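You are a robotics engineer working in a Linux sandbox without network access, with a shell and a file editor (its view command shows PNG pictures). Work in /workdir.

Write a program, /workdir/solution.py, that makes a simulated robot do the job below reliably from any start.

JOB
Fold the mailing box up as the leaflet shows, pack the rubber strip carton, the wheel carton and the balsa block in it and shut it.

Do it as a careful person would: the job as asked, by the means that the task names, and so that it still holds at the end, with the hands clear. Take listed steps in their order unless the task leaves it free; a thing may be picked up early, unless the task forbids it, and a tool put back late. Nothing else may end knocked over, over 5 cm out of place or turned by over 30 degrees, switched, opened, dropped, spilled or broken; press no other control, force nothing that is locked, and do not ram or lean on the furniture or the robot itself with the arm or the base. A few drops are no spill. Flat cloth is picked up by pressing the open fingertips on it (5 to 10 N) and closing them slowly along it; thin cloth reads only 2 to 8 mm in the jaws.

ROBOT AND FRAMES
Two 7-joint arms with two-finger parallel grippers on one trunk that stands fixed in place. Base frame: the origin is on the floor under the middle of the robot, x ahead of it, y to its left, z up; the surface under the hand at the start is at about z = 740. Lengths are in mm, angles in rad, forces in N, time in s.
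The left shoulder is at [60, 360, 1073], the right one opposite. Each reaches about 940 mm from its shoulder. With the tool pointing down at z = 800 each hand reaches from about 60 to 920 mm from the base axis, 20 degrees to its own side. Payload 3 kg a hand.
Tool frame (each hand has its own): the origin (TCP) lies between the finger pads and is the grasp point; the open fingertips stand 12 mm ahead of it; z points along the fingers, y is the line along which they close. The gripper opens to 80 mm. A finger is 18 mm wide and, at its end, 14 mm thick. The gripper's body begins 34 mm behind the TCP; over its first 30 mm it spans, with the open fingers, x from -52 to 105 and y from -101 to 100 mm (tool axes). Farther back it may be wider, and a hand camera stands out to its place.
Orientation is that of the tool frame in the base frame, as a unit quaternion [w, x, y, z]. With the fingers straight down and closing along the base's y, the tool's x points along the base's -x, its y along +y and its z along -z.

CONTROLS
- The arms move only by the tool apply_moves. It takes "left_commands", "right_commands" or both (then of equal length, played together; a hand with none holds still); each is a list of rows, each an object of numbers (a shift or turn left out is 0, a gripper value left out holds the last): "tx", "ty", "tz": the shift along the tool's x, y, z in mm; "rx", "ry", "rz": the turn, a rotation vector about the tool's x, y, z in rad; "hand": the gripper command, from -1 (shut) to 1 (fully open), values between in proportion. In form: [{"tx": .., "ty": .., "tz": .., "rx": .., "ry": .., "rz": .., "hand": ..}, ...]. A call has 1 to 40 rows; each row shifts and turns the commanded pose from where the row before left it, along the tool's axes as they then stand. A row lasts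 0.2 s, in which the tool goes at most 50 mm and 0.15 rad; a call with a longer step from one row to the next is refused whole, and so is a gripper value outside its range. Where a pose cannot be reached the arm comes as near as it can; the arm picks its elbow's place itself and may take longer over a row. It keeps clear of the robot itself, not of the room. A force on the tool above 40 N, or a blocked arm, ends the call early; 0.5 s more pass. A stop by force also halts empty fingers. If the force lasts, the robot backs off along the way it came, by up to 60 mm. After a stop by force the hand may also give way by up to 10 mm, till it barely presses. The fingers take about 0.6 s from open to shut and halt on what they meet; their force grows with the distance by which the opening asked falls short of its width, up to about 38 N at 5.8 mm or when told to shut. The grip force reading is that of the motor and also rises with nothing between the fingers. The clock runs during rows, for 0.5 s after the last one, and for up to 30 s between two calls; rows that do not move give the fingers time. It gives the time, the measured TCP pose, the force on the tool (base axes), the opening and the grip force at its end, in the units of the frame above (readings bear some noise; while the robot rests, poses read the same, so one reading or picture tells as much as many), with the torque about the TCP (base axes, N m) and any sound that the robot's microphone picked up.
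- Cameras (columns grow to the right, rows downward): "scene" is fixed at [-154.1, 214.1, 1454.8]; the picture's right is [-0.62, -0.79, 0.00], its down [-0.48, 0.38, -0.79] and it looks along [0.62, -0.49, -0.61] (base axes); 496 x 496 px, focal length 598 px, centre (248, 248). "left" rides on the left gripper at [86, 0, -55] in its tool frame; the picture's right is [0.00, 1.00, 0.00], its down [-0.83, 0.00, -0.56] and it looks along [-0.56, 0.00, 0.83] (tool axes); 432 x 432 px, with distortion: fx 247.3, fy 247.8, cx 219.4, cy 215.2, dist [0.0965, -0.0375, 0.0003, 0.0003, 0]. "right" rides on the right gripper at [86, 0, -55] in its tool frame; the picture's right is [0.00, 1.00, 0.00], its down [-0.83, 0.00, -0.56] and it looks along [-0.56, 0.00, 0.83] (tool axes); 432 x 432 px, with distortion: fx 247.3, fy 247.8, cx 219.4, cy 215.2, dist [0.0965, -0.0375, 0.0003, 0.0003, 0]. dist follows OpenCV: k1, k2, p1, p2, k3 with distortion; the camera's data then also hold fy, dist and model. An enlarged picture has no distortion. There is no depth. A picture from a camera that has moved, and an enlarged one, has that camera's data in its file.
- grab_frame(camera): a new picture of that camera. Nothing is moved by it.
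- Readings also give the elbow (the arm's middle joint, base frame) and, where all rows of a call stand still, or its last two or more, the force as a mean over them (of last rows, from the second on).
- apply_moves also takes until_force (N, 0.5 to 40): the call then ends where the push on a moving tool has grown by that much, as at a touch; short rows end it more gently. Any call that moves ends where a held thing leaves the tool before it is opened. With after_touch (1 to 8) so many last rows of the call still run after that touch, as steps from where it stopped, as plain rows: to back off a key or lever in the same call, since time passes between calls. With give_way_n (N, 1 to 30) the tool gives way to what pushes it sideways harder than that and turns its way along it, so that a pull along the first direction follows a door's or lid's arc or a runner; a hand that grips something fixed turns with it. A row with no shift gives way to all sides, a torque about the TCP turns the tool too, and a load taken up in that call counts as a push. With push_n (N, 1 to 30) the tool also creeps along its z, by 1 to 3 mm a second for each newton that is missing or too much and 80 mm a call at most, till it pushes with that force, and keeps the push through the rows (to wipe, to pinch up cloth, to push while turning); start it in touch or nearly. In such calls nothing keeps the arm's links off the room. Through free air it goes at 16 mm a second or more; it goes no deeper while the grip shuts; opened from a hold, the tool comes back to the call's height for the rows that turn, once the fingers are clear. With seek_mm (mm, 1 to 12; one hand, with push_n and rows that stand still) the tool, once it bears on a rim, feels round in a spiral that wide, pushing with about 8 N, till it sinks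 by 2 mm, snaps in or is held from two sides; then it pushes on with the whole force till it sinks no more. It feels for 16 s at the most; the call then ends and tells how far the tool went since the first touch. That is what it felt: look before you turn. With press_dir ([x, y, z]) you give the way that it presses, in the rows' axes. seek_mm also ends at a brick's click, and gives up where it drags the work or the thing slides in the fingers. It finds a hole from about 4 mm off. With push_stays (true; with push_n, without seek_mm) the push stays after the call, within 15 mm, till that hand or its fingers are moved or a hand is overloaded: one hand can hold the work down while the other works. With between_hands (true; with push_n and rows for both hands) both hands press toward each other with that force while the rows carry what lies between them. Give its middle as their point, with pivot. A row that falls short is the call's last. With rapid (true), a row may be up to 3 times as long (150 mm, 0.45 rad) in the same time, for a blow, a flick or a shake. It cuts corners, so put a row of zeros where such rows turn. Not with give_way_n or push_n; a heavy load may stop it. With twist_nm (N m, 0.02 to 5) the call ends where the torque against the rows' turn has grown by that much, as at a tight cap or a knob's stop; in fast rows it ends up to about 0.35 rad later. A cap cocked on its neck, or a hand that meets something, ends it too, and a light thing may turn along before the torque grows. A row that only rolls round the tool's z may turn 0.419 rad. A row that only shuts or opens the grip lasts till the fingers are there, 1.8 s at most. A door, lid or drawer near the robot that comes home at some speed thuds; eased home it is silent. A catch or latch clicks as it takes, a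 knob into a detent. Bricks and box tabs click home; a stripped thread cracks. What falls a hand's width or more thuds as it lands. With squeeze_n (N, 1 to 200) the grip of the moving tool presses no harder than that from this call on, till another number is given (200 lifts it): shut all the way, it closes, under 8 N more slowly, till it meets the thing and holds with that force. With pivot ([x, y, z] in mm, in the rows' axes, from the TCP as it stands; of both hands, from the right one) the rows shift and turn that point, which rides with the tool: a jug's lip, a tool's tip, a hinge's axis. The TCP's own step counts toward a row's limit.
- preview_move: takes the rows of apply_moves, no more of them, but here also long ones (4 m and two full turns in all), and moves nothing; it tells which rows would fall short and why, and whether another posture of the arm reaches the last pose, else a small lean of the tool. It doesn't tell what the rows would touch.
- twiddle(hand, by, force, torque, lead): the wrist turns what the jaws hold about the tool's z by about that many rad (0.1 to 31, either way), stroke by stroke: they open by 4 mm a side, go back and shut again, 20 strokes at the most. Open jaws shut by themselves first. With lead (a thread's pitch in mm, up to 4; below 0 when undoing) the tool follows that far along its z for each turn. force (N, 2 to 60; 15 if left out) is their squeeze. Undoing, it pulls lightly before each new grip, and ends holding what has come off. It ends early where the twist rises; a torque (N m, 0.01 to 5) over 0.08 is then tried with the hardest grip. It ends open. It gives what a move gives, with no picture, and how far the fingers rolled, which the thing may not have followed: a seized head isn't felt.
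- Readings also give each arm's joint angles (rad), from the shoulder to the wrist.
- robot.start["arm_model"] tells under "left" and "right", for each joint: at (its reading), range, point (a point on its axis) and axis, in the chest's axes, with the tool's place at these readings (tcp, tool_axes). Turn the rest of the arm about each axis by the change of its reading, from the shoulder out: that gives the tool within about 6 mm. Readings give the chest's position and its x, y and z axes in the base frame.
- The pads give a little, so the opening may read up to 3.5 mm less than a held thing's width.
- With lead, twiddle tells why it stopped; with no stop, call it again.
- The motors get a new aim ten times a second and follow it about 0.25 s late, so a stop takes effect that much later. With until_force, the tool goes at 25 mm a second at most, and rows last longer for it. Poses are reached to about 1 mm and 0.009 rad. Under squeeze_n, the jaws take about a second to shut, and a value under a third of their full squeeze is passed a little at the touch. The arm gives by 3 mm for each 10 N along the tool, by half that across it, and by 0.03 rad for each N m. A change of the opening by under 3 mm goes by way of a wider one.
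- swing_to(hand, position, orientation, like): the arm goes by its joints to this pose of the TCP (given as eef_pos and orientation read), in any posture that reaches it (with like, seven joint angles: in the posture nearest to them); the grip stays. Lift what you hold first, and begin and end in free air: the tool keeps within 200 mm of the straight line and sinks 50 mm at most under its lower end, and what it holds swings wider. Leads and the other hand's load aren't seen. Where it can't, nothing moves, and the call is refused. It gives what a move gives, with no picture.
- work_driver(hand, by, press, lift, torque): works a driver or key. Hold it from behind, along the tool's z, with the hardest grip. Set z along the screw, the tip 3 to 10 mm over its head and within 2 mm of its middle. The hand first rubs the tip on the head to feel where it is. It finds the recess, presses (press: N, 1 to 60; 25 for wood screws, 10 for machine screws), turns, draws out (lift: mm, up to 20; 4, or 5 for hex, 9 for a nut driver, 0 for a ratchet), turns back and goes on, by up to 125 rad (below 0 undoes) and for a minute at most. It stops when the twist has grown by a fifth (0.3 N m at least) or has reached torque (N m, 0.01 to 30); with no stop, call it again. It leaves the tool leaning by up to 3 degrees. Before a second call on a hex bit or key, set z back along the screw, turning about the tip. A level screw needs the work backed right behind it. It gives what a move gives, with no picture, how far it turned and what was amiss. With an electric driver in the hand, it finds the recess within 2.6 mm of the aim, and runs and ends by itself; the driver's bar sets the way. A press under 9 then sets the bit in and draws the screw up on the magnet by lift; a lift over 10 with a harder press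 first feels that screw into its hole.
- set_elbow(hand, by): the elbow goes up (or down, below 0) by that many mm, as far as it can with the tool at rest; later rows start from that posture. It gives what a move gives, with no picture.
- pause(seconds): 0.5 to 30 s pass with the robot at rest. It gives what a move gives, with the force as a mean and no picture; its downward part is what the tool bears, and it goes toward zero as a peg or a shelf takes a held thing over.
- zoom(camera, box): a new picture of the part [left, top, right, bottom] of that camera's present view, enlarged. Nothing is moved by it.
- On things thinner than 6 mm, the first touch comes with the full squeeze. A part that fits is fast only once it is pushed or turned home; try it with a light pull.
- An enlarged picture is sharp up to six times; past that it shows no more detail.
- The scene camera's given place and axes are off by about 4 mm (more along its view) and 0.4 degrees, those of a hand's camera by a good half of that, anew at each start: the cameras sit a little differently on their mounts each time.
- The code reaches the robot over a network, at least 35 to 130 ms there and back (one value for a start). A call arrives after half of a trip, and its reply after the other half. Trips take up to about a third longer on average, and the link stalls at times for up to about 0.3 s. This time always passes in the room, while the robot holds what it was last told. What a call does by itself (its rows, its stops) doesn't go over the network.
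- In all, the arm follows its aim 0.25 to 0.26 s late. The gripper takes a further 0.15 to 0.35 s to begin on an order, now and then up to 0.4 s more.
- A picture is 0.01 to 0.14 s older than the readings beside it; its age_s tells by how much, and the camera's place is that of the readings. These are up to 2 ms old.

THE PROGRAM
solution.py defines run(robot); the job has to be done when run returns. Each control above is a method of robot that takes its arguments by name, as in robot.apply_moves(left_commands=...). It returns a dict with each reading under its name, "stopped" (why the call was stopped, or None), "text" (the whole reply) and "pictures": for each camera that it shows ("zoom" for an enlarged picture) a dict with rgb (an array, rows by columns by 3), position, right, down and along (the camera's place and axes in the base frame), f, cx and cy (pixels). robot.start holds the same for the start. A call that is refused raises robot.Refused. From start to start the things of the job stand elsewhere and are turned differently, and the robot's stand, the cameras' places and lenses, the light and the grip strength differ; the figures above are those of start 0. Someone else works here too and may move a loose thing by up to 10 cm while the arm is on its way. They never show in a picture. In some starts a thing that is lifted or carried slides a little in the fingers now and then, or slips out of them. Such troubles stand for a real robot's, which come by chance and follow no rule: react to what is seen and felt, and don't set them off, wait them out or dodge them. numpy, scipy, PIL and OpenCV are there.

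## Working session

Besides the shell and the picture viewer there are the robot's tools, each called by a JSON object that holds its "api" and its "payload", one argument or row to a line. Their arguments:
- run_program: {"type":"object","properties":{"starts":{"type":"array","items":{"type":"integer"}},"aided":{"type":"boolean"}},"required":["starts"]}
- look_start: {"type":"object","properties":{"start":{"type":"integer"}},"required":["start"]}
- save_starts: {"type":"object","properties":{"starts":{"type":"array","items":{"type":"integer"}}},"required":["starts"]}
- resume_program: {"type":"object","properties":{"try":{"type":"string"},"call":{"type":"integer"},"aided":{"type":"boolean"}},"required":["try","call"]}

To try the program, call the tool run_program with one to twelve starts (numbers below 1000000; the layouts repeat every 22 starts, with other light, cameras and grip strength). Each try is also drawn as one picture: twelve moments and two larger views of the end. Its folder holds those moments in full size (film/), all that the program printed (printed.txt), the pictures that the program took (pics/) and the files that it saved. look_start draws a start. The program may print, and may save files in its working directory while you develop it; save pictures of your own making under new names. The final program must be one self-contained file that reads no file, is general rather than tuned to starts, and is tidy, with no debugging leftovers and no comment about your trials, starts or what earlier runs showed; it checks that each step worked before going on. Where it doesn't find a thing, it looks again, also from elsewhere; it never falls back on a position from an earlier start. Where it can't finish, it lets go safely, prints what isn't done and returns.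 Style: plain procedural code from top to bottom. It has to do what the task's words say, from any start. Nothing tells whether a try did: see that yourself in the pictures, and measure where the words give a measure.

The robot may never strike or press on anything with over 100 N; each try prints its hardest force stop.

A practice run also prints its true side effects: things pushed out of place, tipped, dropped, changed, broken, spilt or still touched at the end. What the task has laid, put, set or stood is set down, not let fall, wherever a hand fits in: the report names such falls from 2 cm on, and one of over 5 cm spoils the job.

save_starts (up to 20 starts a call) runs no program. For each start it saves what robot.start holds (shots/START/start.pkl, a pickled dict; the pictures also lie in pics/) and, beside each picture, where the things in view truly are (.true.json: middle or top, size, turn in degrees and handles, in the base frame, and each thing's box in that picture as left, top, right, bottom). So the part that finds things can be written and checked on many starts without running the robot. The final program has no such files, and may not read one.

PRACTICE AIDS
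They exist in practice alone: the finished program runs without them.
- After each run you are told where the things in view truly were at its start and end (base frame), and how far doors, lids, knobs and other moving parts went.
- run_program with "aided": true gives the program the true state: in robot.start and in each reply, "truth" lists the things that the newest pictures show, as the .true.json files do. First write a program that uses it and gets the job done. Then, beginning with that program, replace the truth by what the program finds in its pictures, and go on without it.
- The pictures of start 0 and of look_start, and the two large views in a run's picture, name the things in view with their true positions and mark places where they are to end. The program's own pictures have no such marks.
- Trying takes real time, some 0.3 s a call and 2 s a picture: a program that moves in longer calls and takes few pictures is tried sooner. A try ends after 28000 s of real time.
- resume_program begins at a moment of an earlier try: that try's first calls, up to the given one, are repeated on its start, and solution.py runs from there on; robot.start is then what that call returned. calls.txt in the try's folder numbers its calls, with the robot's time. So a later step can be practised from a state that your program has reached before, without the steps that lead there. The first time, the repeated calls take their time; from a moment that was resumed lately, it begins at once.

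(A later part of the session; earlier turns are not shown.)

View /tmp/a.png

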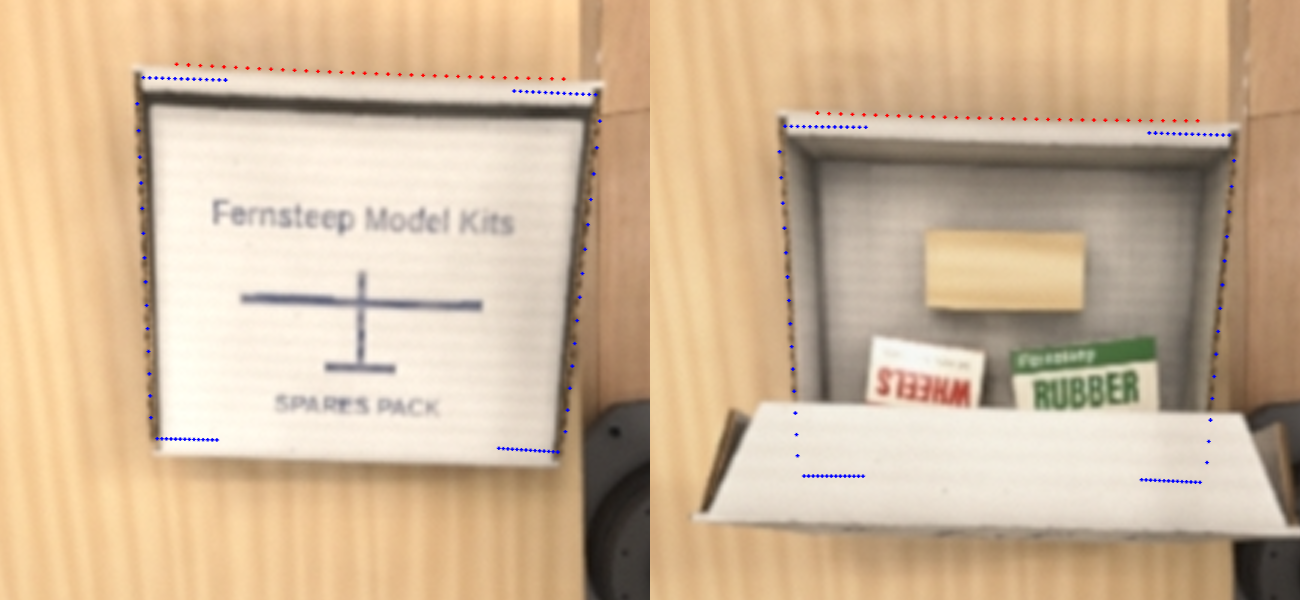

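```bash
cd /workdir/src; ls; wc -l [a-n]_*.py; cat a_base.py b_arm.py c_model.py
```

```text
a_base.py
b_arm.py
c_model.py
d_plan.py
dry.py
dry.sh
e_move.py
ed.py
f_see.py
fake.py
g_find.py
h_things.py
i_look.py
j_carry.py
k_fold.py
l_pack.py
ld.py
lg
m_lid.py
mk
mkd
n_run.py
tsurv.py
tthing.py
vmap.py
vp.py
vt.py
why.py
x_dev.py
x_survey.py
   84 a_base.py
   95 b_arm.py
   57 c_model.py
  147 d_plan.py
  122 e_move.py
   95 f_see.py
  154 g_find.py
   89 h_things.py
   82 i_look.py
  115 j_carry.py
  192 k_fold.py
   94 l_pack.py
   83 m_lid.py
   49 n_run.py
 1458 total
"""Fold the mailing box, pack the two cartons and the balsa block in it and shut it.

Lengths are in mm and angles in degrees unless said otherwise. A pose is (position, rotation matrix).
The box's frame stands on the table under the middle of the bottom panel, with y toward the lid.
A step that goes wrong raises RuntimeError; the hands then back off, look again and repeat it.
"""
import heapq

import cv2
import numpy as np
from scipy.optimize import least_squares
from scipy.spatial.transform import Rotation

TABLE = 740.0
TIP = 12.3                  # from the TCP to the fingertips
CARD = 3.0
HOVER = 130.0               # fingertip height between steps
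UP = np.array([0.0, 0.0, 1.0])
SIDE = {"left": 1, "right": -1}
OTHER = {"left": "right", "right": "left"}

S = {}                      # the robot, its last readings and all that is known of the table


# ---------------------------------------------------------------- geometry

def vec(*values):
    return np.array(values, float)


def sin(degrees):
    return np.sin(np.radians(degrees))


def cos(degrees):
    return np.cos(np.radians(degrees))


def heading(azimuth):
    return vec(cos(azimuth), sin(azimuth), 0)


def turn(axis, degrees):
    return Rotation.from_rotvec(np.radians(degrees) * np.asarray(axis, float)).as_matrix()


def tool(camera, lean=0, toward=0):
    """Fingers down, the camera on the side of one azimuth, the wrist leaning toward another."""
    return turn(heading(toward + 90), lean) @ turn(UP, camera - 180) @ np.diag([-1.0, 1, -1])


def frame(place=None):
    """The pose of a place (x, y, yaw) on the table; the box's if none is given."""
    x, y, yaw = S["box"] if place is None else place
    return vec(x, y, TABLE), turn(UP, yaw)


def to_base(points, place=None):
    origin, axes = frame(place)
    return np.asarray(points, float) @ axes.T + origin


def to_box(points, place=None):
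    origin, axes = frame(place)
    return (np.asarray(points, float) - origin) @ axes


def tips_at(point, rotation, place=None):
    """The TCP pose that puts the middle of the fingertips at a point; both are given in the box's frame."""
    return to_base(vec(*point) - TIP * rotation[:, 2], place), frame(place)[1] @ rotation


def raised(pose, by):
    return pose[0] + by * UP, pose[1]


def half_width(rotation, direction):
    """How far the shut fingertips reach from their middle in a direction."""
    return 9 * abs(rotation[:, 0] @ direction) + 13.3 * abs(rotation[:, 1] @ direction)


def rotation_vector(matrix):
    return Rotation.from_matrix(matrix).as_rotvec()


# ---------------------------------------------------------------- the arms' shape

LINKS = [(0, 0, 0), (0, 0, -1), (0, 316, 1), (82.5, 0, 1), (-82.5, 384, -1), (0, 0, 1), (88, 0, 1)]
JOINT_SIGN = vec(1, 1, 1, -1, 1, -1, 1)
JOINT_LOW = vec(-2.86, -1.72, -2.86, 0.1, -2.86, -0.57, -3.64)
JOINT_HIGH = vec(2.86, 1.72, 2.86, 3.03, 2.86, 3.12, 2.07)
JOINT_SEED = vec(-1.33, 0.47, 1.51, 2.56, -0.77, 0.7, -0.77)
# Balls that fill an arm: link, centre in that link's frame, radius. The last two are the fingers.
BALLS = np.array(
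    [(2, 0, 0, -60, 58), (2, 0, 0, -110, 60), (2, 82, 60, 0, 56), (2, 82, 20, 0, 56),
     (3, 0, 0, 20, 56), (3, 0, 0, 60, 56), (3, -82, 100, 0, 58), (3, -82, 60, 0, 56),
     (4, 0, 30, 0, 52), (4, 0, 80, 0, 50), (4, 0, 0, -220, 56), (4, 0, 45, -180, 45),
     (4, 0, 75, -135, 34), (4, 0, 85, -90, 33), (4, 0, 90, -50, 34), (4, 0, -10, 0, 52),
     (5, 88, 36, 0, 46), (5, 88, 0, 0, 46), (5, 88, -20, 0, 45), (5, 44, 0, 0, 48), (6, 0, 0, 75, 46)]
    + [(7, 0, y, z, 25) for y in (-81, -49, -16, 16, 49, 81) for z in (-59, -80)]
    + [(7, -38, 0, -60, 19), (7, -38, 0, -76, 19), (7, 86, 0, -58, 22), (7, 60, 0, -72, 14), (7, 38, 0, -85, 14),
       (7, 0, 0, -22, 22), (7, 0, 0, 0, 16)], float)
BALL_LINK = BALLS[:, 0].astype(int)


def link_frames(hand, joints):
    """The frames of the seven links and of the tool. The left arm is the right one's mirror image."""
    at = np.eye(4)
    at[:3, 3] = 60, -360, 1073
    frames = []
    for (a, d, twist), angle in zip(LINKS, joints * JOINT_SIGN + [0, 0, 0, 0, 0, np.pi, 0]):
        flat, c, s = 1.0 - abs(twist), np.cos(angle), np.sin(angle)
        at = at @ np.array([[c, -s, 0, a], [s * flat, c * flat, -twist, -d * twist],
                            [s * twist, c * twist, flat, d * flat], [0, 0, 0, 1]])
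        frames.append(at)
    frames = np.array(frames + [at @ np.array([[-1, 0, 0, 0], [0, -1, 0, 0], [0, 0, 1, 207.0], [0, 0, 0, 1]])])
    if hand == "left":
        frames[:, 1, :] *= -1
        frames[7, :3, 1] *= -1
    return frames


def balls_of(hand, joints):
    frames = link_frames(hand, joints)[BALL_LINK]
    return np.einsum("nij,nj->ni", frames[:, :3, :3], BALLS[:, 1:4]) + frames[:, :3, 3]


def arm_gap(one, other):
    """The least gap between two arms; either may be a stack of postures."""
    apart = np.linalg.norm(one[..., :, None, :] - other[..., None, :, :], axis=-1)
    return (apart - BALLS[:, 4, None] - BALLS[:, 4]).min()


def swivel_of(hand, frames):
    """How far the elbow is swung outward from upright."""
    shoulder, elbow, wrist = frames[[0, 3, 5], :3, 3]
    along = (wrist - shoulder) / np.linalg.norm(wrist - shoulder)
    out = vec(-along[1], along[0], 0) / np.hypot(along[0], along[1])
    return np.degrees(np.arctan2((elbow - shoulder) @ out * SIDE[hand], (elbow - shoulder) @ np.cross(along, out)))


def joints_for(hand, pose, joints, swivel=None):
    """Damped inverse kinematics from a nearby posture. Gives the joints and whether they reach the pose."""
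    for _ in range(60):
        frames = link_frames(hand, joints)
        shift, spin = (pose[0] - frames[7, :3, 3]) / 1000, rotation_vector(pose[1] @ frames[7, :3, :3].T)
        far, askew = np.linalg.norm(shift), np.linalg.norm(spin)
        swing = 0 if swivel is None else np.radians(swivel - swivel_of(hand, frames))
        if far < 0.0004 and askew < 0.002 and abs(swing) < 0.02:
            break
        axes = frames[:7, :3, 2] * JOINT_SIGN[:, None] * -SIDE[hand]
        jacobian = np.r_[np.cross(axes, frames[7, :3, 3] - frames[:7, :3, 3]).T / 1000, axes.T]
        inverse = jacobian.T @ np.linalg.inv(jacobian @ jacobian.T + 1e-4 * np.eye(6))
        change = inverse @ np.r_[shift, spin] / max(1, far / 0.05, askew / 0.2)
        if swivel is not None:
            along, upper = frames[5, :3, 3] - frames[0, :3, 3], frames[3, :3, 3] - frames[0, :3, 3]
            way = np.cross(along / np.linalg.norm(along), upper) * -SIDE[hand]
            slope = np.r_[np.cross(axes[:3], upper) @ way / (way @ way), 0, 0, 0, 0]
            free = slope - inverse @ jacobian @ slope
            change += free * np.clip(swing, -0.15, 0.15) / max(slope @ free, 0.02)
        joints = np.clip(joints + change, JOINT_LOW, JOINT_HIGH)
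    return joints, far < 0.002 and askew < 0.01


def posture_for(hand, pose, swivel):
    """Joints for a pose with the elbow up, found without a nearby posture."""
    joints = JOINT_SEED.copy()
    frames = link_frames(hand, joints)
    wanted, has = pose[0] - frames[0, :3, 3], frames[7, :3, 3] - frames[0, :3, 3]
    joints[0] -= SIDE[hand] * (np.arctan2(wanted[1], wanted[0]) - np.arctan2(has[1], has[0]))
    x = link_frames(hand, joints)[7, :3, :3].T @ pose[1][:, 0]
    middle = (JOINT_LOW[6] + JOINT_HIGH[6]) / 2
    joints[6] = (joints[6] - SIDE[hand] * np.arctan2(x[1], x[0]) - middle + np.pi) % (2 * np.pi) - np.pi + middle
    joints, reached = joints_for(hand, pose, np.clip(joints, JOINT_LOW, JOINT_HIGH), swivel)
    if not reached and abs(joints[6] - middle) > JOINT_HIGH[6] - middle - 0.02:
        joints[6] = 2 * middle - joints[6]
        joints, reached = joints_for(hand, pose, joints, swivel)
    return joints, reached


# ---------------------------------------------------------------- the box and the things

# Each panel of the flat blank: its parent, a point of its crease, the azimuth from the crease outward, its outline.
PANELS = {
    "bottom": (None, (0, 0), 0, [(-96.5, -79), (96.5, -79), (96.5, 79), (-96.5, 79)]),
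    "front wall": ("bottom", (0, -79), -90, [(-98, -79), (-98, -124.5), (98, -124.5), (98, -79)]),
    "wall top": ("front wall", (0, -124.5), -90, [(-94, -124.5), (-94, -130.7), (94, -130.7), (94, -124.5)]),
    "inner wall": ("wall top", (0, -130.7), -90, [(-94, -130.7), (-91, -174.6), (91, -174.6), (94, -130.7)]),
    "back wall": ("bottom", (0, 79), 90, [(-96.5, 79), (-96.5, 124), (96.5, 124), (96.5, 79)]),
    "lid": ("back wall", (0, 124), 90, [(-92, 124), (-92, 272), (92, 272), (92, 124)]),
    "flap": ("lid", (0, 272), 90, [(-88, 272), (-76, 310), (76, 310), (88, 272)]),
}
SIDES = {-1: "left side", 1: "right side"}
WINGS = {-1: "left wing", 1: "right wing"}
EARS = {(-1, -1): "left front ear", (1, -1): "right front ear", (-1, 1): "left back ear", (1, 1): "right back ear"}
for sx in (-1, 1):
    PANELS[SIDES[sx]] = ("bottom", (96.5 * sx, 0), 90 - 90 * sx,
                         [(x * sx, y) for x, y in ((96.5, -75.6), (141.5, -75.6), (141.5, 75.6), (96.5, 75.6))])
    PANELS[WINGS[sx]] = ("lid", (92 * sx, 0), 90 - 90 * sx,
                         [(x * sx, y) for x, y in ((92, 130.5), (106, 136.5), (118, 149), (129, 171), (129, 251.5), (92, 266))])
    for sy, end in ((-1, 135), (1, 128)):
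        PANELS[EARS[sx, sy]] = (SIDES[sx], (0, 75.6 * sy), 90 * sy,
                                [(x * sx, y * sy) for x, y in ((99.7, 75.6), (99.7, end), (130, end), (140, end - 20), (140, 75.6))])
# For the panels that come to stand with a cut edge uppermost: at which corner of the outline that edge begins.
TOP_EDGE = {"flap": 1, **dict.fromkeys(SIDES.values(), 1), **dict.fromkeys(WINGS.values(), 3), **dict.fromkeys(EARS.values(), 3)}

# Each thing to pack: its size and its place (x, y, yaw) in the box, which leaves room for the fingers.
THINGS = {
    "rubber strip carton": ((70, 45, 28), (-3, 48, 0)),
    "wheel carton": ((55, 45, 26), (-44, -14, 90)),
    "balsa block": ((75, 35, 25), (32, -24, 0)),
}


def panel_frames(angles):
    """For each panel, the rotation and shift that take it from the flat blank to where it is folded."""
    frames = {"bottom": (np.eye(3), np.zeros(3))}
    for name, (parent, crease, outward, _) in PANELS.items():
        if parent:
            rotation, shift = frames[parent]
            fold, pivot = turn(heading(outward - 90), angles[name]), vec(*crease, CARD / 2)
            frames[name] = rotation @ fold, rotation @ (pivot - fold @ pivot) + shift
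    return frames


def lies_flat(name):
    return name is None or abs(S["angles"][name]) < 3 and lies_flat(PANELS[name][0])


def inside(outline, points):
    """Which points lie within a convex outline."""
    corners = np.array(outline, float)
    edges, rays = np.roll(corners, -1, 0) - corners, points[..., None, :2] - corners
    crossed = edges[:, 0] * rays[..., 1] - edges[:, 1] * rays[..., 0]
    return (crossed >= 0).all(-1) | (crossed <= 0).all(-1)
```

```bash
cd /workdir/src; cat d_plan.py e_move.py
```

```text
# ---------------------------------------------------------------- planning

CELL = 4.0                  # the maps of the table: cell size, first corner, cells along x and y
MAP_CORNER = vec(60, -900)
MAP_SHAPE = (290, 450)
PARK = {hand: (vec(440, 600 * side, 1120), tool(90 * side)) for hand, side in SIDE.items()}


def map_at(grid, points):
    cells = np.round((points[..., :2] - MAP_CORNER) / CELL).astype(int)
    return grid[np.clip(cells[..., 0], 0, MAP_SHAPE[0] - 1), np.clip(cells[..., 1], 0, MAP_SHAPE[1] - 1)]


def block_gap(points, centre, axes, half):
    return np.linalg.norm(np.maximum(abs((points - centre) @ axes) - half, 0), axis=-1)


def room_gap(balls, spare=()):
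    """The least gap of an arm's postures to all around it, apart from the panels and things in spare."""
    radius = BALLS[:, 4]
    gaps = [(balls[..., :-2, 2] - radius[:-2] - TABLE).min()]
    for height, away in S["clutter"]:
        gaps.append((np.hypot(map_at(away, balls), np.maximum(balls[..., 2] - TABLE - height, 0)) - radius).min())
    for side in SIDE.values():
        gaps.append((block_gap(balls, vec(60, 360 * side, 900), np.eye(3), vec(105, 105, 230)) - radius)[..., 4:].min())
    for name, place in S["things"].items():
        if name not in spare:
            gaps.append((block_gap(balls, *frame(place), THINGS[name][0] / vec(2, 2, 1)) - radius).min())
    if S["box"] is not None:
        in_box = to_box(balls)
        for name, (rotation, shift) in panel_frames(S["angles"]).items():
            if name not in spare and not lies_flat(name):
                low, high = np.min(PANELS[name][3], 0), np.max(PANELS[name][3], 0)
                middle = rotation @ vec(*(low + high) / 2, CARD / 2) + shift
                gap = block_gap(in_box, middle, rotation, vec(*(high - low) / 2, CARD / 2)) - radius
                gaps.append(gap[..., :-2].min())
                gaps[-1] += 12 * (gaps[-1] > 0)             # the box is known closely, so it needs less room
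        if S["packed"] and "bottom" not in spare:
            gaps.append((block_gap(in_box, np.zeros(3), np.eye(3), vec(60, 70, 31)) - radius)[..., :-2].min())
    return min(gaps)


def key_of(hand, option):
    return hand, *(np.round(option.get(field, 0), 1).tobytes() for field in ("rotation", "point", "at"))


def postures(hand, option):
    """The ways in which an arm goes through an option's poses: each with its merit, first joints and balls."""
    ways = []
    reach = max(np.linalg.norm(p - 207 * r[:, 2] - vec(60, 360 * SIDE[hand], 1073)) for p, r in option["poses"])
    if option.get("hand", hand) != hand or reach > 810:
        return ways
    cost = option.get("cost", 0) + 20 * S["tried"].count(key_of(hand, option))      # a repeated step is done another way
    for swivel in (15, 35, 55, 75):
        joints, reached = posture_for(hand, option["poses"][0], swivel)
        path = [joints]
        for pose in option["poses"][1:]:
            if reached:
                joints, reached = joints_for(hand, pose, joints)
                path.append(joints)
        path = np.array(path)
        margin = min((path - JOINT_LOW).min(), (JOINT_HIGH - path).min(), (path[:, 3].min() - 0.6) / 2)
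        if reached and margin > 0.04:
            balls = np.array([balls_of(hand, joints) for joints in path])
            room = room_gap(balls, option.get("spare", ()))
            if room > 2:
                merit = 100 * min(margin, 0.3) + 2 * min(room, 14) - 0.05 * abs(swivel - 40) - cost
                ways.append((merit, path[0], balls))
    return ways


def choose(works, holds=None):
    """The best option for a working hand and for the other one, which is parked if it has nothing to hold; or None."""
    best = None
    for hand, other in OTHER.items():
        working = [(way, option) for option in works for way in postures(hand, option)]
        others = [{"poses": [PARK[other]]}] if holds is None else holds
        holding = [(way, option) for option in others for way in postures(other, option)] if working else []
        for work_way, work in working:
            for hold_way, hold in holding:
                merit = work_way[0] + hold_way[0]
                if work.get("pair") == hold.get("pair") and (best is None or merit + 35 > best[0]):
                    gap = arm_gap(work_way[2][:, None], hold_way[2])
                    if gap > 10 and (best is None or merit + min(gap, 35) > best[0]):
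                        best = (merit + min(gap, 35), dict(work, hand=hand, joints=work_way[1]),
                                dict(hold, hand=other, joints=hold_way[1]))
    return best and best[1:]


def swing_path(hand, start, end):
    """The balls along a swing by the joints, or None where it is unsafe or the robot would refuse it."""
    path = np.array([balls_of(hand, joints) for joints in np.linspace(start, end, int(abs(end - start).max() / 0.06) + 2)])
    tcp = path[:, -1]
    line = tcp[-1] - tcp[0]
    share = np.clip((tcp - tcp[0]) @ line / max(line @ line, 1), 0, 1)
    if np.linalg.norm(tcp - tcp[0] - share[:, None] * line, axis=1).max() > 185:
        return None
    lowest = min(tcp[0, 2], tcp[-1, 2])
    if tcp[:, 2].min() < max(lowest - 40, min(lowest - 5, TABLE + 100)):
        return None
    return path if room_gap(path) > min(20, room_gap(path[[0, -1]]) - 3) else None


def route(goals, barred):
    """The shortest list of swings that brings the hands to their goals with the arms clear of each other, or None."""
    stops = {}
    for hand in SIDE:
        here = (pose_of(hand), joints_of(hand))
        stops[hand] = [here, goals.get(hand, here)]
        for pose, joints in stops[hand][:2]:
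            high = raised(pose, max(TABLE + 340 - pose[0][2], 60))
            drawn_in = 0.85 * high[0] + 0.15 * vec(60, 360 * SIDE[hand], high[0][2] - 400)
            for via in (drawn_in, high[0], (high[0] + PARK[hand][0]) / 2, PARK[hand][0]):
                there, reached = joints_for(hand, (via, pose[1]), joints, 40)
                if reached:
                    joints = there
                    stops[hand].append(((via, pose[1]), joints))
        stops[hand].append((PARK[hand], posture_for(hand, PARK[hand], 35)[0]))
    balls = {hand: [balls_of(hand, joints) for _, joints in stops[hand]] for hand in SIDE}
    first = tuple(int(hand not in goals) for hand in SIDE)
    paths, done, queue = {}, set(), [(0, first, first, [])]
    while queue:
        cost, state, before, swings = heapq.heappop(queue)
        if state in done:
            continue
        if swings:
            hand = swings[-1][0]
            k = list(SIDE).index(hand)
            leg = (hand, before[k], state[k])
            if leg not in paths:
                paths[leg] = swing_path(hand, stops[hand][before[k]][1], stops[hand][state[k]][1])
            path, still = paths[leg], balls[OTHER[hand]][state[1 - k]]
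            ends = [balls[hand][before[k]], balls[hand][state[k]]]
            if path is None or arm_gap(path, still) < max(8, min(35, arm_gap(np.array(ends), still) - 3)):
                continue
        if state == (1, 1):
            return swings
        done.add(state)
        for k, hand in enumerate(SIDE):
            for n, (pose, joints) in enumerate(stops[hand]):
                if n != state[k] and (hand, *np.round(pose[0] / 10)) not in barred:
                    after = (n, state[1]) if k == 0 else (state[0], n)
                    length = 1 + abs(joints - stops[hand][state[k]][1]).max()
                    heapq.heappush(queue, (cost + length + 1e-6 * len(queue), after, state, swings + [(hand, pose, joints)]))
    return None


# ---------------------------------------------------------------- moving

def call(control, **arguments):
    reply = getattr(S["robot"], control)(**arguments)
    S["readings"].update(reply)
    S["clicks"] += sum(line.count("click") for line in reply["text"].split("\n") if "heard" in line)
    return reply


def pose_of(hand):
    w, x, y, z = S["readings"][hand + "_orientation"]
    return vec(*S["readings"][hand + "_eef_pos"]), Rotation.from_quat([x, y, z, w]).as_matrix()


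def joints_of(hand):
    return vec(*S["readings"][hand + "_joint angles"])


def width_of(hand):
    return S["readings"][hand + "_grip_width"]


def tips_of(hand):
    position, rotation = pose_of(hand)
    return to_box(position + TIP * rotation[:, 2])


def force_on(hand):
    return vec(*S["readings"][hand + "_ft_force"]) @ frame()[1]


def move(hand, poses, step=45.0, grip=None, rest=0, **options):
    """Takes a hand straight through poses, in rows of at most step. Tells whether it ended at a touch."""
    position, rotation = S["aim"][hand]
    joints, still = joints_of(hand), balls_of(OTHER[hand], joints_of(OTHER[hand]))
    least = min(4, arm_gap(balls_of(hand, joints), still) - 2)
    rows = []
    for pose in poses:
        shift, spin = pose[0] - position, rotation_vector(rotation.T @ pose[1])
        count = int(max(np.linalg.norm(shift) / step, np.linalg.norm(spin) / 0.14)) + 1
        for _ in range(count):
            rows.append(dict(zip(("tx", "ty", "tz", "rx", "ry", "rz"), np.r_[shift @ rotation, spin] / count)))
            position, rotation = position + shift / count, rotation @ Rotation.from_rotvec(spin / count).as_matrix()
            joints = joints_for(hand, (position, rotation), joints)[0]
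            if arm_gap(balls_of(hand, joints), still) < least:
                raise RuntimeError("the arms would touch")
    rows = [{key: float(value) for key, value in row.items()} for row in rows] + [{"tx": 0.0} for _ in range(rest)]
    if grip is not None:
        rows[0]["hand"] = grip / 40 - 1
    for first in range(0, len(rows), 40):
        reply = call("apply_moves", **{hand + "_commands": rows[first:first + 40]}, **options)
        if reply["stopped"] or "out of reach" in reply["text"]:
            S["aim"][hand] = pose_of(hand)
            if "until_force" in options and reply["stopped"] and "limit" not in reply["stopped"]:
                return True
            if reply["stopped"] or np.linalg.norm(pose_of(hand)[0] - position) > 4:
                S["aim"][OTHER[hand]] = pose_of(OTHER[hand]) if reply["stopped"] else S["aim"][OTHER[hand]]
                raise RuntimeError(f"the {hand} hand did not get through: {reply['stopped'] or 'out of reach'}")
            return False
    S["aim"][hand] = position, rotation
    return False


def set_grip(hand, width, **options):
    call("apply_moves", **{hand + "_commands": [{"hand": width / 40 - 1}]}, **options)


def lift(hand, height=HOVER):
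    """Straight up till the fingertips are at least this high."""
    by = TABLE + height + TIP - S["aim"][hand][0][2]
    if by > 1:
        move(hand, [raised(S["aim"][hand], min(by, 12)), raised(S["aim"][hand], by)])


def go(options):
    """Swings the hands of chosen options to their first poses."""
    if options is None:
        raise RuntimeError("no posture of the arms reaches there")
    barred, keys = set(), [key_of(option["hand"], option) for option in options]
    S["tried"] += keys
    while True:
        goals = {option["hand"]: (option["poses"][0], option["joints"]) for option in options
                 if abs(option["joints"] - joints_of(option["hand"])).max() > 0.06
                 or np.linalg.norm(option["poses"][0][0] - S["aim"][option["hand"]][0]) > 10}
        swings = route(goals, barred) if goals else []
        if swings is None:
            S["tried"] += 2 * keys
            raise RuntimeError("no safe way for the arms")
        for hand, pose, joints in swings:
            x, y, z, w = Rotation.from_matrix(pose[1]).as_quat().tolist()
            try:
                reply = call("swing_to", hand=hand, position=pose[0].tolist(), orientation=[w, x, y, z], like=joints.tolist())
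            except S["robot"].Refused:
                barred.add((hand, *np.round(pose[0] / 10)))
                break
            S["aim"][hand] = pose_of(hand) if reply["stopped"] else pose
            if reply["stopped"]:
                raise RuntimeError(f"the {hand} arm was stopped: {reply['stopped']}")
        else:
            return


def bear_down(hand, force):
    """Lowers a hand that is in touch till it presses straight down with a force, which then stays."""
    for _ in range(6):
        lack = force * UP - S["readings"][hand + "_ft_force"]
        if abs(lack[2]) < 2.5 and np.linalg.norm(lack) < 5:
            return
        move(hand, [(S["aim"][hand][0] - np.clip(lack / 3.2, -5, 5), S["aim"][hand][1])], step=1.6)
    if force_on(hand)[2] < force / 2:
        raise RuntimeError("nothing firm to press on")


def back_off():
    """Sets down or lets go what the hands hold and lifts them clear, the one that presses last."""
    for hand in sorted(SIDE, key=lambda hand: S["readings"][hand + "_ft_force"][2]):
        if S["readings"][hand + "_grasp_force"] > 8 and width_of(hand) > 1.5:
            if width_of(hand) > 20:
                move(hand, [raised(S["aim"][hand], TABLE + TIP + 3 - S["aim"][hand][0][2])], until_force=4)
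            set_grip(hand, min(width_of(hand) + 14, 80))
        lift(hand)
```

```bash
cd /workdir/src; cat f_see.py g_find.py h_things.py i_look.py
```

```text
# ---------------------------------------------------------------- pictures

def prepare(picture, hand, joints):
    """Adds what the searches need: colours relative to the table's wood, and the arms that may hide things."""
    rgb = cv2.GaussianBlur(picture["rgb"].astype(np.float32), (0, 0), 0.6)
    red, green, blue = np.moveaxis(np.log(rgb + 8), 2, 0)
    if (rgb[..., 1] > 250).mean() > 0.4:        # over-exposed: only blue still tells wood from card
        green = np.where((rgb[..., 1] > 248) & (rgb[..., 2] < 246), blue + 0.3, green)
    red = np.where(rgb[..., 0] > 248, np.maximum(red, green + 0.62 * (green - blue)), red)
    colours = np.dstack([red - blue, green - (red + blue) / 2, green])      # warmth, greenness, brightness
    woody = colours[(colours[..., 0] > 0.25) & (colours[..., 0] < 0.8) & (abs(colours[..., 1] - 0.05) < 0.1)]
    wood = vec(0.5, 0.06, 5.1)
    if len(woody) > 2000:
        paleness = woody[:, 1] + 0.1 * woody[:, 2]      # the floor is darker and redder than the table
        wood = np.median(woody[paleness > np.percentile(paleness, 55)], 0)
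    arms = [np.c_[balls_of(arm, joints[arm]), BALLS[:, 4] + 6][BALL_LINK < (6 if arm == hand else 8)] for arm in SIDE]
    return dict(picture, hand=hand, rgb=rgb, colours=(colours - wood).astype(np.float32), arms=np.vstack(arms),
                axes=np.column_stack([picture["right"], picture["down"], picture["along"]]))


def take_picture(hand):
    return prepare(call("grab_frame", camera=hand)["pictures"][hand], hand, {arm: joints_of(arm) for arm in SIDE})


def project(picture, points, mount=None):
    """Pixels of points in the base frame, allowing for how the camera sits on its mount."""
    mount = S["mounts"][picture["hand"]] if mount is None else mount
    rays = ((points - picture["position"]) @ picture["axes"] - mount[:3]) @ Rotation.from_rotvec(mount[3:], degrees=True).as_matrix()
    x, y = np.clip(np.moveaxis(rays[..., :2] / np.maximum(rays[..., 2:], 1), -1, 0), -1.2, 1.2)
    k1, k2, p1, p2, k3 = picture["dist"]
    r2 = x * x + y * y
    grown = 1 + r2 * (k1 + r2 * (k2 + r2 * k3))
    return np.stack([picture["cx"] + picture["f"] * (x * grown + 2 * p1 * x * y + p2 * (r2 + 2 * x * x)),
                     picture["cy"] + picture["fy"] * (y * grown + p1 * (r2 + 2 * y * y) + 2 * p2 * x * y)], -1)


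def in_view(picture, points):
    """Which points the picture shows above its own fingers and past the arms."""
    pixels = project(picture, points)
    shown = (pixels.min(-1) > 3) & (pixels[..., 0] < picture["rgb"].shape[1] - 4) & (pixels[..., 1] < picture["cy"] + 0.23 * picture["fy"])
    rays = points - picture["position"]
    length = np.linalg.norm(rays, axis=-1)
    for ball in picture["arms"]:
        centre = ball[:3] - picture["position"]
        along = rays @ centre / length
        shown &= (centre @ centre - along ** 2 > ball[3] ** 2) | (along < 0) | (along > length + ball[3])
    return shown


def sample(image, pixels):
    pixels = pixels.astype(np.float32)
    return cv2.remap(image, pixels[..., 0], pixels[..., 1], cv2.INTER_LINEAR, borderMode=cv2.BORDER_REPLICATE)


def grid_points(corner, shape, cell, height):
    x, y = np.meshgrid(corner[0] + cell * np.arange(shape[0]), corner[1] + cell * np.arange(shape[1]), indexing="ij")
    return np.dstack([x, y, np.full(shape, TABLE + height)])


def from_above(picture, points):
    """The picture's colours at a grid of points, and which of them it shows."""
    return sample(picture["colours"], project(picture, points)), in_view(picture, points)


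def is_card(colours):
    return (colours[..., 0] < -0.22) & (colours[..., 0] > -0.75) & (abs(colours[..., 1] + 0.06) < 0.09) & (colours[..., 2] > -0.35)


def is_wood(colours):
    return (abs(colours[..., 0]) < 0.17) & (abs(colours[..., 1]) < 0.04) & (abs(colours[..., 2] + 0.15) < 0.45)


def is_floor(colours):
    return colours @ [-0.1, 1, 0.04] < -0.02


def to_cells(points):
    """Map cells of points, as OpenCV draws them."""
    return np.round((points[..., 1::-1] - MAP_CORNER[::-1]) / CELL).astype(np.int32)


def draw_box(place):
    """The map cells under the box as it is folded now."""
    drawn = np.zeros(MAP_SHAPE, np.uint8)
    for name, (rotation, shift) in panel_frames(S["angles"]).items():
        corners = np.c_[PANELS[name][3], np.zeros(len(PANELS[name][3]))] @ rotation.T + shift
        cv2.fillPoly(drawn, [to_cells(to_base(corners, place))], 1)
    return drawn


def grown(mask, by):
    size = 2 * int(abs(by) / CELL) + 1
    return (cv2.dilate if by > 0 else cv2.erode)(mask.astype(np.uint8), cv2.getStructuringElement(cv2.MORPH_ELLIPSE, (size, size)))


# ---------------------------------------------------------------- finding the box

def search_box(pictures):
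    """The place at which the box's outline best matches the card seen from above."""
    points = grid_points(MAP_CORNER, MAP_SHAPE, CELL, CARD)
    votes, views = np.zeros(MAP_SHAPE), np.zeros(MAP_SHAPE)
    for picture in pictures:
        colours, shown = from_above(picture, points)
        votes += shown * (2.0 * is_card(colours) - 1)
        views += shown
    card = (votes / np.maximum(views, 1)).astype(np.float32)
    middle, best = MAP_CORNER + 100 * CELL, (-np.inf, None)
    for yaw in range(-180, 180, 4):
        drawn = draw_box((*middle, yaw))[:201, :201]
        ring = grown(drawn, 24) - grown(drawn, 4)
        match = cv2.filter2D(card, -1, (drawn / drawn.sum() - ring / ring.sum()).astype(np.float32), borderType=cv2.BORDER_CONSTANT)
        if match.max() > best[0]:
            best = match.max(), vec(*(MAP_CORNER + CELL * vec(*np.unravel_index(match.argmax(), MAP_SHAPE))), yaw)
    return best[1]


def along_edge(start, end, spacing=7.0):
    count = int(np.linalg.norm(end - start) / spacing)
    return start + (np.arange(count)[:, None] + 1) / (count + 1) * (end - start)


def top_edge(name, angles):
    """Points along the cut edge that is uppermost when a panel stands, and the direction of that edge."""
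    start, end = (vec(*corner, CARD / 2) for corner in PANELS[name][3][TOP_EDGE[name]:][:2])
    rotation, shift = panel_frames(angles)[name]
    return along_edge(start, end, np.linalg.norm(end - start) / 14) @ rotation.T + shift, rotation @ (end - start)


def box_edges():
    """Points on the box's sharp edges, each with the edge's direction and the way out of the card.

    A flat panel shows as a bright rim against the table. The cut edge of a standing one and the slots for
    the tabs show as dark lines, which have no way out.
    """
    rows = []
    flat = [name for name in PANELS if lies_flat(name)]
    for name in flat:
        corners = np.c_[PANELS[name][3], np.full(len(PANELS[name][3]), CARD)]
        for start, end in zip(corners, np.roll(corners, -1, 0)):
            out = np.cross(end - start, UP) / np.linalg.norm(end - start)
            out *= np.sign(out @ (start - corners.mean(0)))
            for point in along_edge(start, end):
                beside = [other for other in PANELS if inside(PANELS[other][3], point + 5 * out)]
                if not beside or all(other in EARS.values() and other not in flat and PANELS[other][0] != name for other in beside):
                    rows.append([point - 0.6 * out, end - start, out])
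    covered = [ear for (_, sy), ear in EARS.items() if S["angles"]["inner wall" if sy < 0 else "lid"]]
    for name in TOP_EDGE:
        if 60 < S["angles"][name] < 120 and name not in covered and (PANELS[name][0] != "lid" or "lid" in flat):
            points, direction = top_edge(name, S["angles"])
            rows += [[point, direction, np.zeros(3)] for point in points]
    if S["angles"]["inner wall"] > 60:
        rows += [[point, heading(0), heading(-90)] for point in along_edge(vec(-85, -80.5, 47.5), vec(85, -80.5, 47.5), 5)]
    else:
        rows += [[vec(sx * x, -72.8, 2), heading(0), np.zeros(3)] for sx in SIDES for x in range(39, 69, 4)]
    return np.array(rows)


def unhidden(picture, points):
    """Which points of the box's frame no standing panel or arm hides."""
    shown = in_view(picture, to_base(points))
    for name, (rotation, shift) in panel_frames(S["angles"]).items():
        if not lies_flat(name):
            eye, flat = (to_box(picture["position"]) - shift) @ rotation - CARD / 2 * UP, (points - shift) @ rotation - CARD / 2 * UP
            share = eye[2] / (eye[2] - flat[:, 2] + 1e-9)
            shown &= ~((share > 0) & (share < 0.97) & inside(PANELS[name][3], eye + share[:, None] * (flat - eye)))
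    return shown


def across_edge(picture, points, directions):
    """The pixels of edge points and the picture's direction across the edge at each."""
    pixels = project(picture, points)
    along = project(picture, points + directions / np.linalg.norm(directions, axis=-1, keepdims=True)) - pixels
    return pixels, along[:, ::-1] * [1, -1] / (np.linalg.norm(along, axis=1, keepdims=True) + 1e-9)


def brown_line(picture, pixels, across, offsets):
    """How much darker and browner than its neighbours the picture is at offsets across an edge."""
    spread = max(2.0, 0.018 * picture["f"] * 180 / (picture["position"][2] - TABLE))
    left, middle, right = (sample(picture["colours"], pixels[:, None] + (offsets + aside)[:, None] * across[:, None])
                           for aside in (-spread, 0, spread))
    darker = (0.6 * np.minimum(left, right) + 0.4 * np.maximum(left, right) - middle)[..., 2]
    browner = [1.5 * (middle - beside)[..., 0] for beside in (left, right)]
    return np.clip(darker, np.minimum(*browner), np.maximum(*browner))


def match_edges(picture, edges, reach):
    """Looks across each edge for where it truly is. Gives the points found, their pixels and directions across."""
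    edges = edges[unhidden(picture, edges[:, 0]) & unhidden(picture, edges[:, 0] + 5 * edges[:, 2])]
    if len(edges) == 0:
        return np.zeros((0, 3)), np.zeros((0, 2)), np.zeros((0, 2)), 0
    points = to_base(edges[:, 0])
    pixels, across = across_edge(picture, points, edges[:, 1] @ frame()[1].T)
    outward = ((project(picture, to_base(edges[:, 0] + edges[:, 2])) - pixels) * across).sum(1)
    across *= np.where(outward < 0, -1, 1)[:, None]
    offsets = np.arange(-reach, reach + 0.1, 0.25)
    within, beyond = (sample(picture["rgb"][..., 2], pixels[:, None] + (offsets + aside)[:, None] * across[:, None]) for aside in (-1, 1))
    rim = (within - beyond) / (within.max(1, keepdims=True) + 10)
    strength = np.where(edges[:, 2].any(1)[:, None], rim, brown_line(picture, pixels, across, offsets) / 2)
    found = strength.max(1) > 0.04
    best = offsets[(strength * (1 - 0.3 * (offsets / reach) ** 2)).argmax(1)]
    return edges[found, 0], (pixels + best[:, None] * across)[found], across[found], len(edges)


def fit_box(pictures, slack=10.0, calibrate=False):
    """Fits the box's place to the edges in pictures, and with calibrate the cameras' mounts too.

    The slack is how far off the place may be. Tells whether enough of the edges were found where they should be.
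    """
    edges, before = box_edges(), S["box"].copy()
    mount_slack = np.tile([1.25, 1.25, 1.25, 0.125, 0.125, 0.125], 2)

    def misses(values):
        mounts = dict(zip(SIDE, values[3:].reshape(2, 6))) if calibrate else S["mounts"]
        return np.concatenate([((project(picture, to_base(points, values[:3]), mounts[picture["hand"]]) - pixels) * across).sum(1)
                               for picture, (points, pixels, across, _) in zip(pictures, matches)])

    def weighted(values):
        return np.r_[misses(values) * weights, (values[:3] - before) * [1, 1, 2.5] / slack, values[3:] / mount_slack[:len(values) - 3]]

    values = np.r_[S["box"], S["mounts"]["left"], S["mounts"]["right"]] if calibrate else S["box"].copy()
    for reach in (12, 8, 5, 3, 2) if slack > 5 else (5, 3, 2):
        matches = [match_edges(picture, edges, reach) for picture in pictures]
        for _ in range(2):
            weights = 1 / np.sqrt(1 + (misses(values) / (0.35 * reach)) ** 2)
            values = least_squares(weighted, values, method="lm").x
        S["box"] = values[:3]
        if calibrate:
            S["mounts"] = dict(zip(SIDE, values[3:].reshape(2, 6)))
    close, looked_for = (abs(misses(values)) < 1.3).sum(), sum(match[3] for match in matches)
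    S["fit"] = int(close), looked_for
    if close >= max(4 * slack, 0.5 * looked_for):
        return True
    S["box"] = before
    return False


def standing_angle(picture, name):
    """The angle at which a panel's cut edge shows best, or 0 if the panel does not stand."""
    angles, scores = np.arange(-30 if name in EARS.values() else 35, 120, 1.0), []
    for angle in angles:
        points, direction = top_edge(name, dict(S["angles"], **{name: angle}))
        pixels, across = across_edge(picture, to_base(points), frame()[1] @ direction)
        darkness = brown_line(picture, pixels, across, np.zeros(1))[:, 0][in_view(picture, to_base(points))]
        scores.append(np.clip(darkness, -0.1, 0.6).mean() if len(darkness) >= 5 else -0.1)
    scores = np.convolve(scores, [0.25, 0.5, 0.25], "same")
    S["score"] = scores.max()
    return max(angles[scores.argmax()], 0.0) if scores.max() > 0.06 else 0.0



# ---------------------------------------------------------------- finding the things and the free table

def shares_of(pictures, points, tests):
    """For each colour test, its mean over the pictures that show a grid point. Nearer pictures count more."""
    sums, total = np.zeros((len(tests), *points.shape[:2])), np.zeros(points.shape[:2])
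    for picture in pictures:
        colours, shown = from_above(picture, points)
        weight = shown * (500 / np.linalg.norm(points - picture["position"], axis=-1)) ** 4
        sums += [weight * test(colours) for test in tests]
        total += weight
    return (sums / np.maximum(total, 1e-9)).astype(np.float32)


def own_colour(name, colours, cell):
    """How much each colour is like a carton's printed band, or like balsa."""
    warmth, greenness, brightness = np.moveaxis(colours, -1, 0)
    tint = greenness - 0.15 * warmth            # zero for the table, for white card and for any blend of them
    if name == "balsa block":                   # paler than the wood around it, which may lie in a hand's shadow
        pale, wood = brightness - greenness - warmth / 2, is_wood(colours).astype(np.float32)
        pale -= cv2.GaussianBlur(pale * wood, (0, 0), 40 / cell) / (cv2.GaussianBlur(wood, (0, 0), 40 / cell) + 0.05)
        return np.clip(pale / 0.16, 0, 1) * (warmth > -0.29) * (greenness > -0.035) * (tint < 0.08)
    return np.clip(tint / (0.1 if name == "rubber strip carton" else -0.1) - 0.2, 0, 1) * (warmth > -0.55)


def search_thing(name, pictures, middle, reach, cell):
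    """The place (x, y, yaw) at which a thing's top face shows best, or None if nothing looks like it."""
    length, width, height = THINGS[name][0]
    corner = middle[:2] - reach
    points = grid_points(corner, [int(2 * reach / cell)] * 2, cell, height)
    own, card, wood = shares_of(pictures, points, [lambda colours: own_colour(name, colours, cell), is_card, is_wood])
    if name != "balsa block":                   # a wide patch of the colour belongs to something else
        own *= 1 - grown(grown(own > 0.5, -32 * CELL / cell), 44 * CELL / cell)
    else:                                       # the block's dark sides count with the table
        wood = cv2.morphologyEx(wood, cv2.MORPH_CLOSE, np.ones([2 * int(11 / cell) + 1] * 2))
    ground = np.maximum(wood, card * map_at(grown(draw_box(S["box"]), 20), points))
    offsets = np.dstack(np.meshgrid(*[cell * np.arange(-int(56 / cell), int(56 / cell) + 1)] * 2, indexing="ij"))
    best = 0, None
    for yaw in np.arange(0, 180 if name == "balsa block" else 360, 2 * cell):
        x, y = np.moveaxis(offsets @ turn(UP, yaw)[:2, :2], -1, 0)
        past_end, past_side = abs(x) - length / 2, abs(y) - width / 2
        face = np.clip(0.5 - np.maximum(past_end, past_side) / cell, 0, 1)
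        ends, sides = ((one > 1) & (one < 10) & (other < 0) for one, other in ((past_end, past_side), (past_side, past_end)))
        if name == "balsa block":
            around, parts = np.maximum(ground - own, 0), [(own, face), (own, face)]
        else:
            band, margin = (face * np.clip(0.5 + (sign * y - width / 4) / cell, 0, 1) for sign in (1, -1))
            around, parts = np.maximum(ground, 0.6 * own), [(own, band), (card, margin), (np.maximum(card, own), face)]
        parts += [(np.sqrt(around), strip & (axis * sign > 0)) for strip, axis in ((ends, x), (sides, y)) for sign in (1, -1)]
        match = np.prod([cv2.filter2D(image, -1, (part / part.sum()).astype(np.float32), borderType=cv2.BORDER_CONSTANT)
                         for image, part in parts], 0)
        if match.max() > best[0]:
            best = match.max(), vec(*corner + cell * vec(*np.unravel_index(match.argmax(), match.shape)), yaw)
    S["score"] = best[0]
    return best[1] if best[0] > 0.13 else None


def draw_thing(name, place):
    drawn = np.zeros(MAP_SHAPE, np.uint8)
    corners = vec((1, 1, 0), (1, -1, 0), (-1, -1, 0), (-1, 1, 0)) * THINGS[name][0] / 2
    return cv2.fillPoly(drawn, [to_cells(to_base(corners, place))], 1)


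def distance_from(mask):
    return CELL * cv2.distanceTransform(1 - mask.astype(np.uint8), cv2.DIST_L2, 5)


def map_table(pictures):
    """Maps where the table is bare, where other things lie on it and where the tall leaflets stand."""
    points = grid_points(MAP_CORNER, MAP_SHAPE, CELL, 0)
    wood, card, floor, seen = shares_of(pictures, points, [is_wood, is_card, is_floor, lambda colours: 1])
    ours = grown(draw_box(S["box"]), 8)
    for name, place in S["things"].items():
        ours |= grown(draw_thing(name, place), 16)
    tabletop = np.where(ours, 0, wood * (1 - floor) - floor)
    best = -np.inf, None
    for azimuth in range(-60, 61):                  # the front edge is the line that best parts table from floor
        ahead = np.clip(points @ heading(azimuth) / CELL, 0, 200).astype(int)
        step = np.correlate(np.bincount(ahead.ravel(), tabletop.ravel()), [-1] * 5 + [1] * 5)[25:120]
        if step.max() > best[0]:
            best = step.max(), ahead >= step.argmax() + 30
    behind_edge = grown(best[1], -8) > 0
    bare = grown(grown((wood > 0.25) | (ours > 0), 8), -8) > 0
    tall = grown(grown(grown((card > 0.5) & (ours == 0), 12), -56), 52) & ~bare
    tall |= grown(tall, 200) & (seen < 0.5)
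    strewn = grown(grown(~bare & behind_edge, -8), 8)
    S["table"] = distance_from(1 - grown(grown(bare & best[1] & (grown(floor * (1 - ours) > 0.6, -4) == 0), -24), 24))
    S["clutter"] = [(42, distance_from(strewn)), (110, distance_from(grown(strewn, -64))), (275, distance_from(tall))]


# ---------------------------------------------------------------- looking

BASE = (0, 0, 0)            # the place whose frame has the base's axes


def view_option(point, camera, height, place=None, **more):
    """The pose in which a hand's camera looks down from a height above a point."""
    rotation = tool(camera, 21, camera + 180)
    return dict(more, rotation=rotation, point=point, poses=[tips_at(vec(*point, height) - rotation @ vec(86, 0, -55 - TIP), rotation, place)])


def look_from(point, height, place=None, cameras=(90, -90, 0, 180), **more):
    """A picture from above a point, or from as near to it as an arm comes."""
    for aside in (0, 70, 140):
        chosen = choose([view_option(point + aside * heading(azimuth)[:2], camera, height, place, **more)
                         for camera in cameras for azimuth in (range(0, 360, 60) if aside else [0])])
        if chosen:
            break
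    go(chosen)
    return take_picture(chosen[0]["hand"])


def look_over_table(ahead):
    """Two pictures from high up that together show the table."""
    go(choose([view_option((ahead, 230), 90, 560, BASE, hand="left")], [view_option((ahead, -270), -90, 560, BASE, hand="right")]))
    return [take_picture(hand) for hand in SIDE]


def find_thing(name, pictures):
    """Finds a thing in the pictures, or else in new ones from other places, which join them."""
    for point in ((450, -450), (700, -250), (700, 50), (450, -100), (450, 300), None):
        place = search_thing(name, pictures, vec(640, -120), 600, CELL)
        if place is not None:
            S["things"][name] = place
            return
        if point is None:
            raise RuntimeError(f"the {name} is not to be seen")
        pictures.append(look_from(point, 440, BASE))


def survey():
    """Finds the flat blank and the things, calibrates the hand cameras on the blank and maps the table."""
    for hand in SIDE:
        lift(hand, 340)
    pictures = look_over_table(560 - 50 * (S["failures"] % 3))
    S["box"] = search_box(pictures)
    pictures += [look_from(vec(0, 90), 440, cameras=[90], hand="left"), look_from(vec(0, 210), 440, cameras=[0, 180], hand="left"),
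                 look_from(vec(0, -70), 440, cameras=[-90], hand="right"), look_from(vec(0, -230), 440, cameras=[0, 180], hand="right")]
    S["box"] = search_box(pictures[2:])
    if not fit_box(pictures[2:], calibrate=True):
        S["box"] = None
        raise RuntimeError("the box is not to be seen")
    for name in THINGS:
        find_thing(name, pictures)
    pictures.append(look_from(np.mean(list(S["things"].values()), 0)[:2], 500, BASE))
    for name in THINGS:
        find_thing(name, pictures)
    map_table(pictures)


def find_box():
    """Finds the box again from above, and the things that lie around it. Gives the picture."""
    pictures = [look_from(vec(0, 0 if S["angles"]["lid"] else 120 if S["packed"] else 45), 420)]
    if not fit_box(pictures):
        before = S["box"]
        pictures.append(look_from(vec(0, 0 if S["packed"] else 150), 500))
        S["box"] = search_box(pictures)
        if np.linalg.norm((S["box"] - before) * [1, 1, 3]) > 220 or not fit_box(pictures):
            S["box"] = before
            raise RuntimeError("the box is not to be seen")
    for name, place in S["things"].items():
        seen = search_thing(name, pictures, place, 170, CELL)
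        S["things"][name] = place if seen is None else seen
    return pictures[0]


def glance(options):
    """Checks the box's place from where the hands hover."""
    if not fit_box([take_picture(option["hand"]) for option in options if "rotation" in option], slack=1.0):
        raise RuntimeError("the box is not where it was")
```

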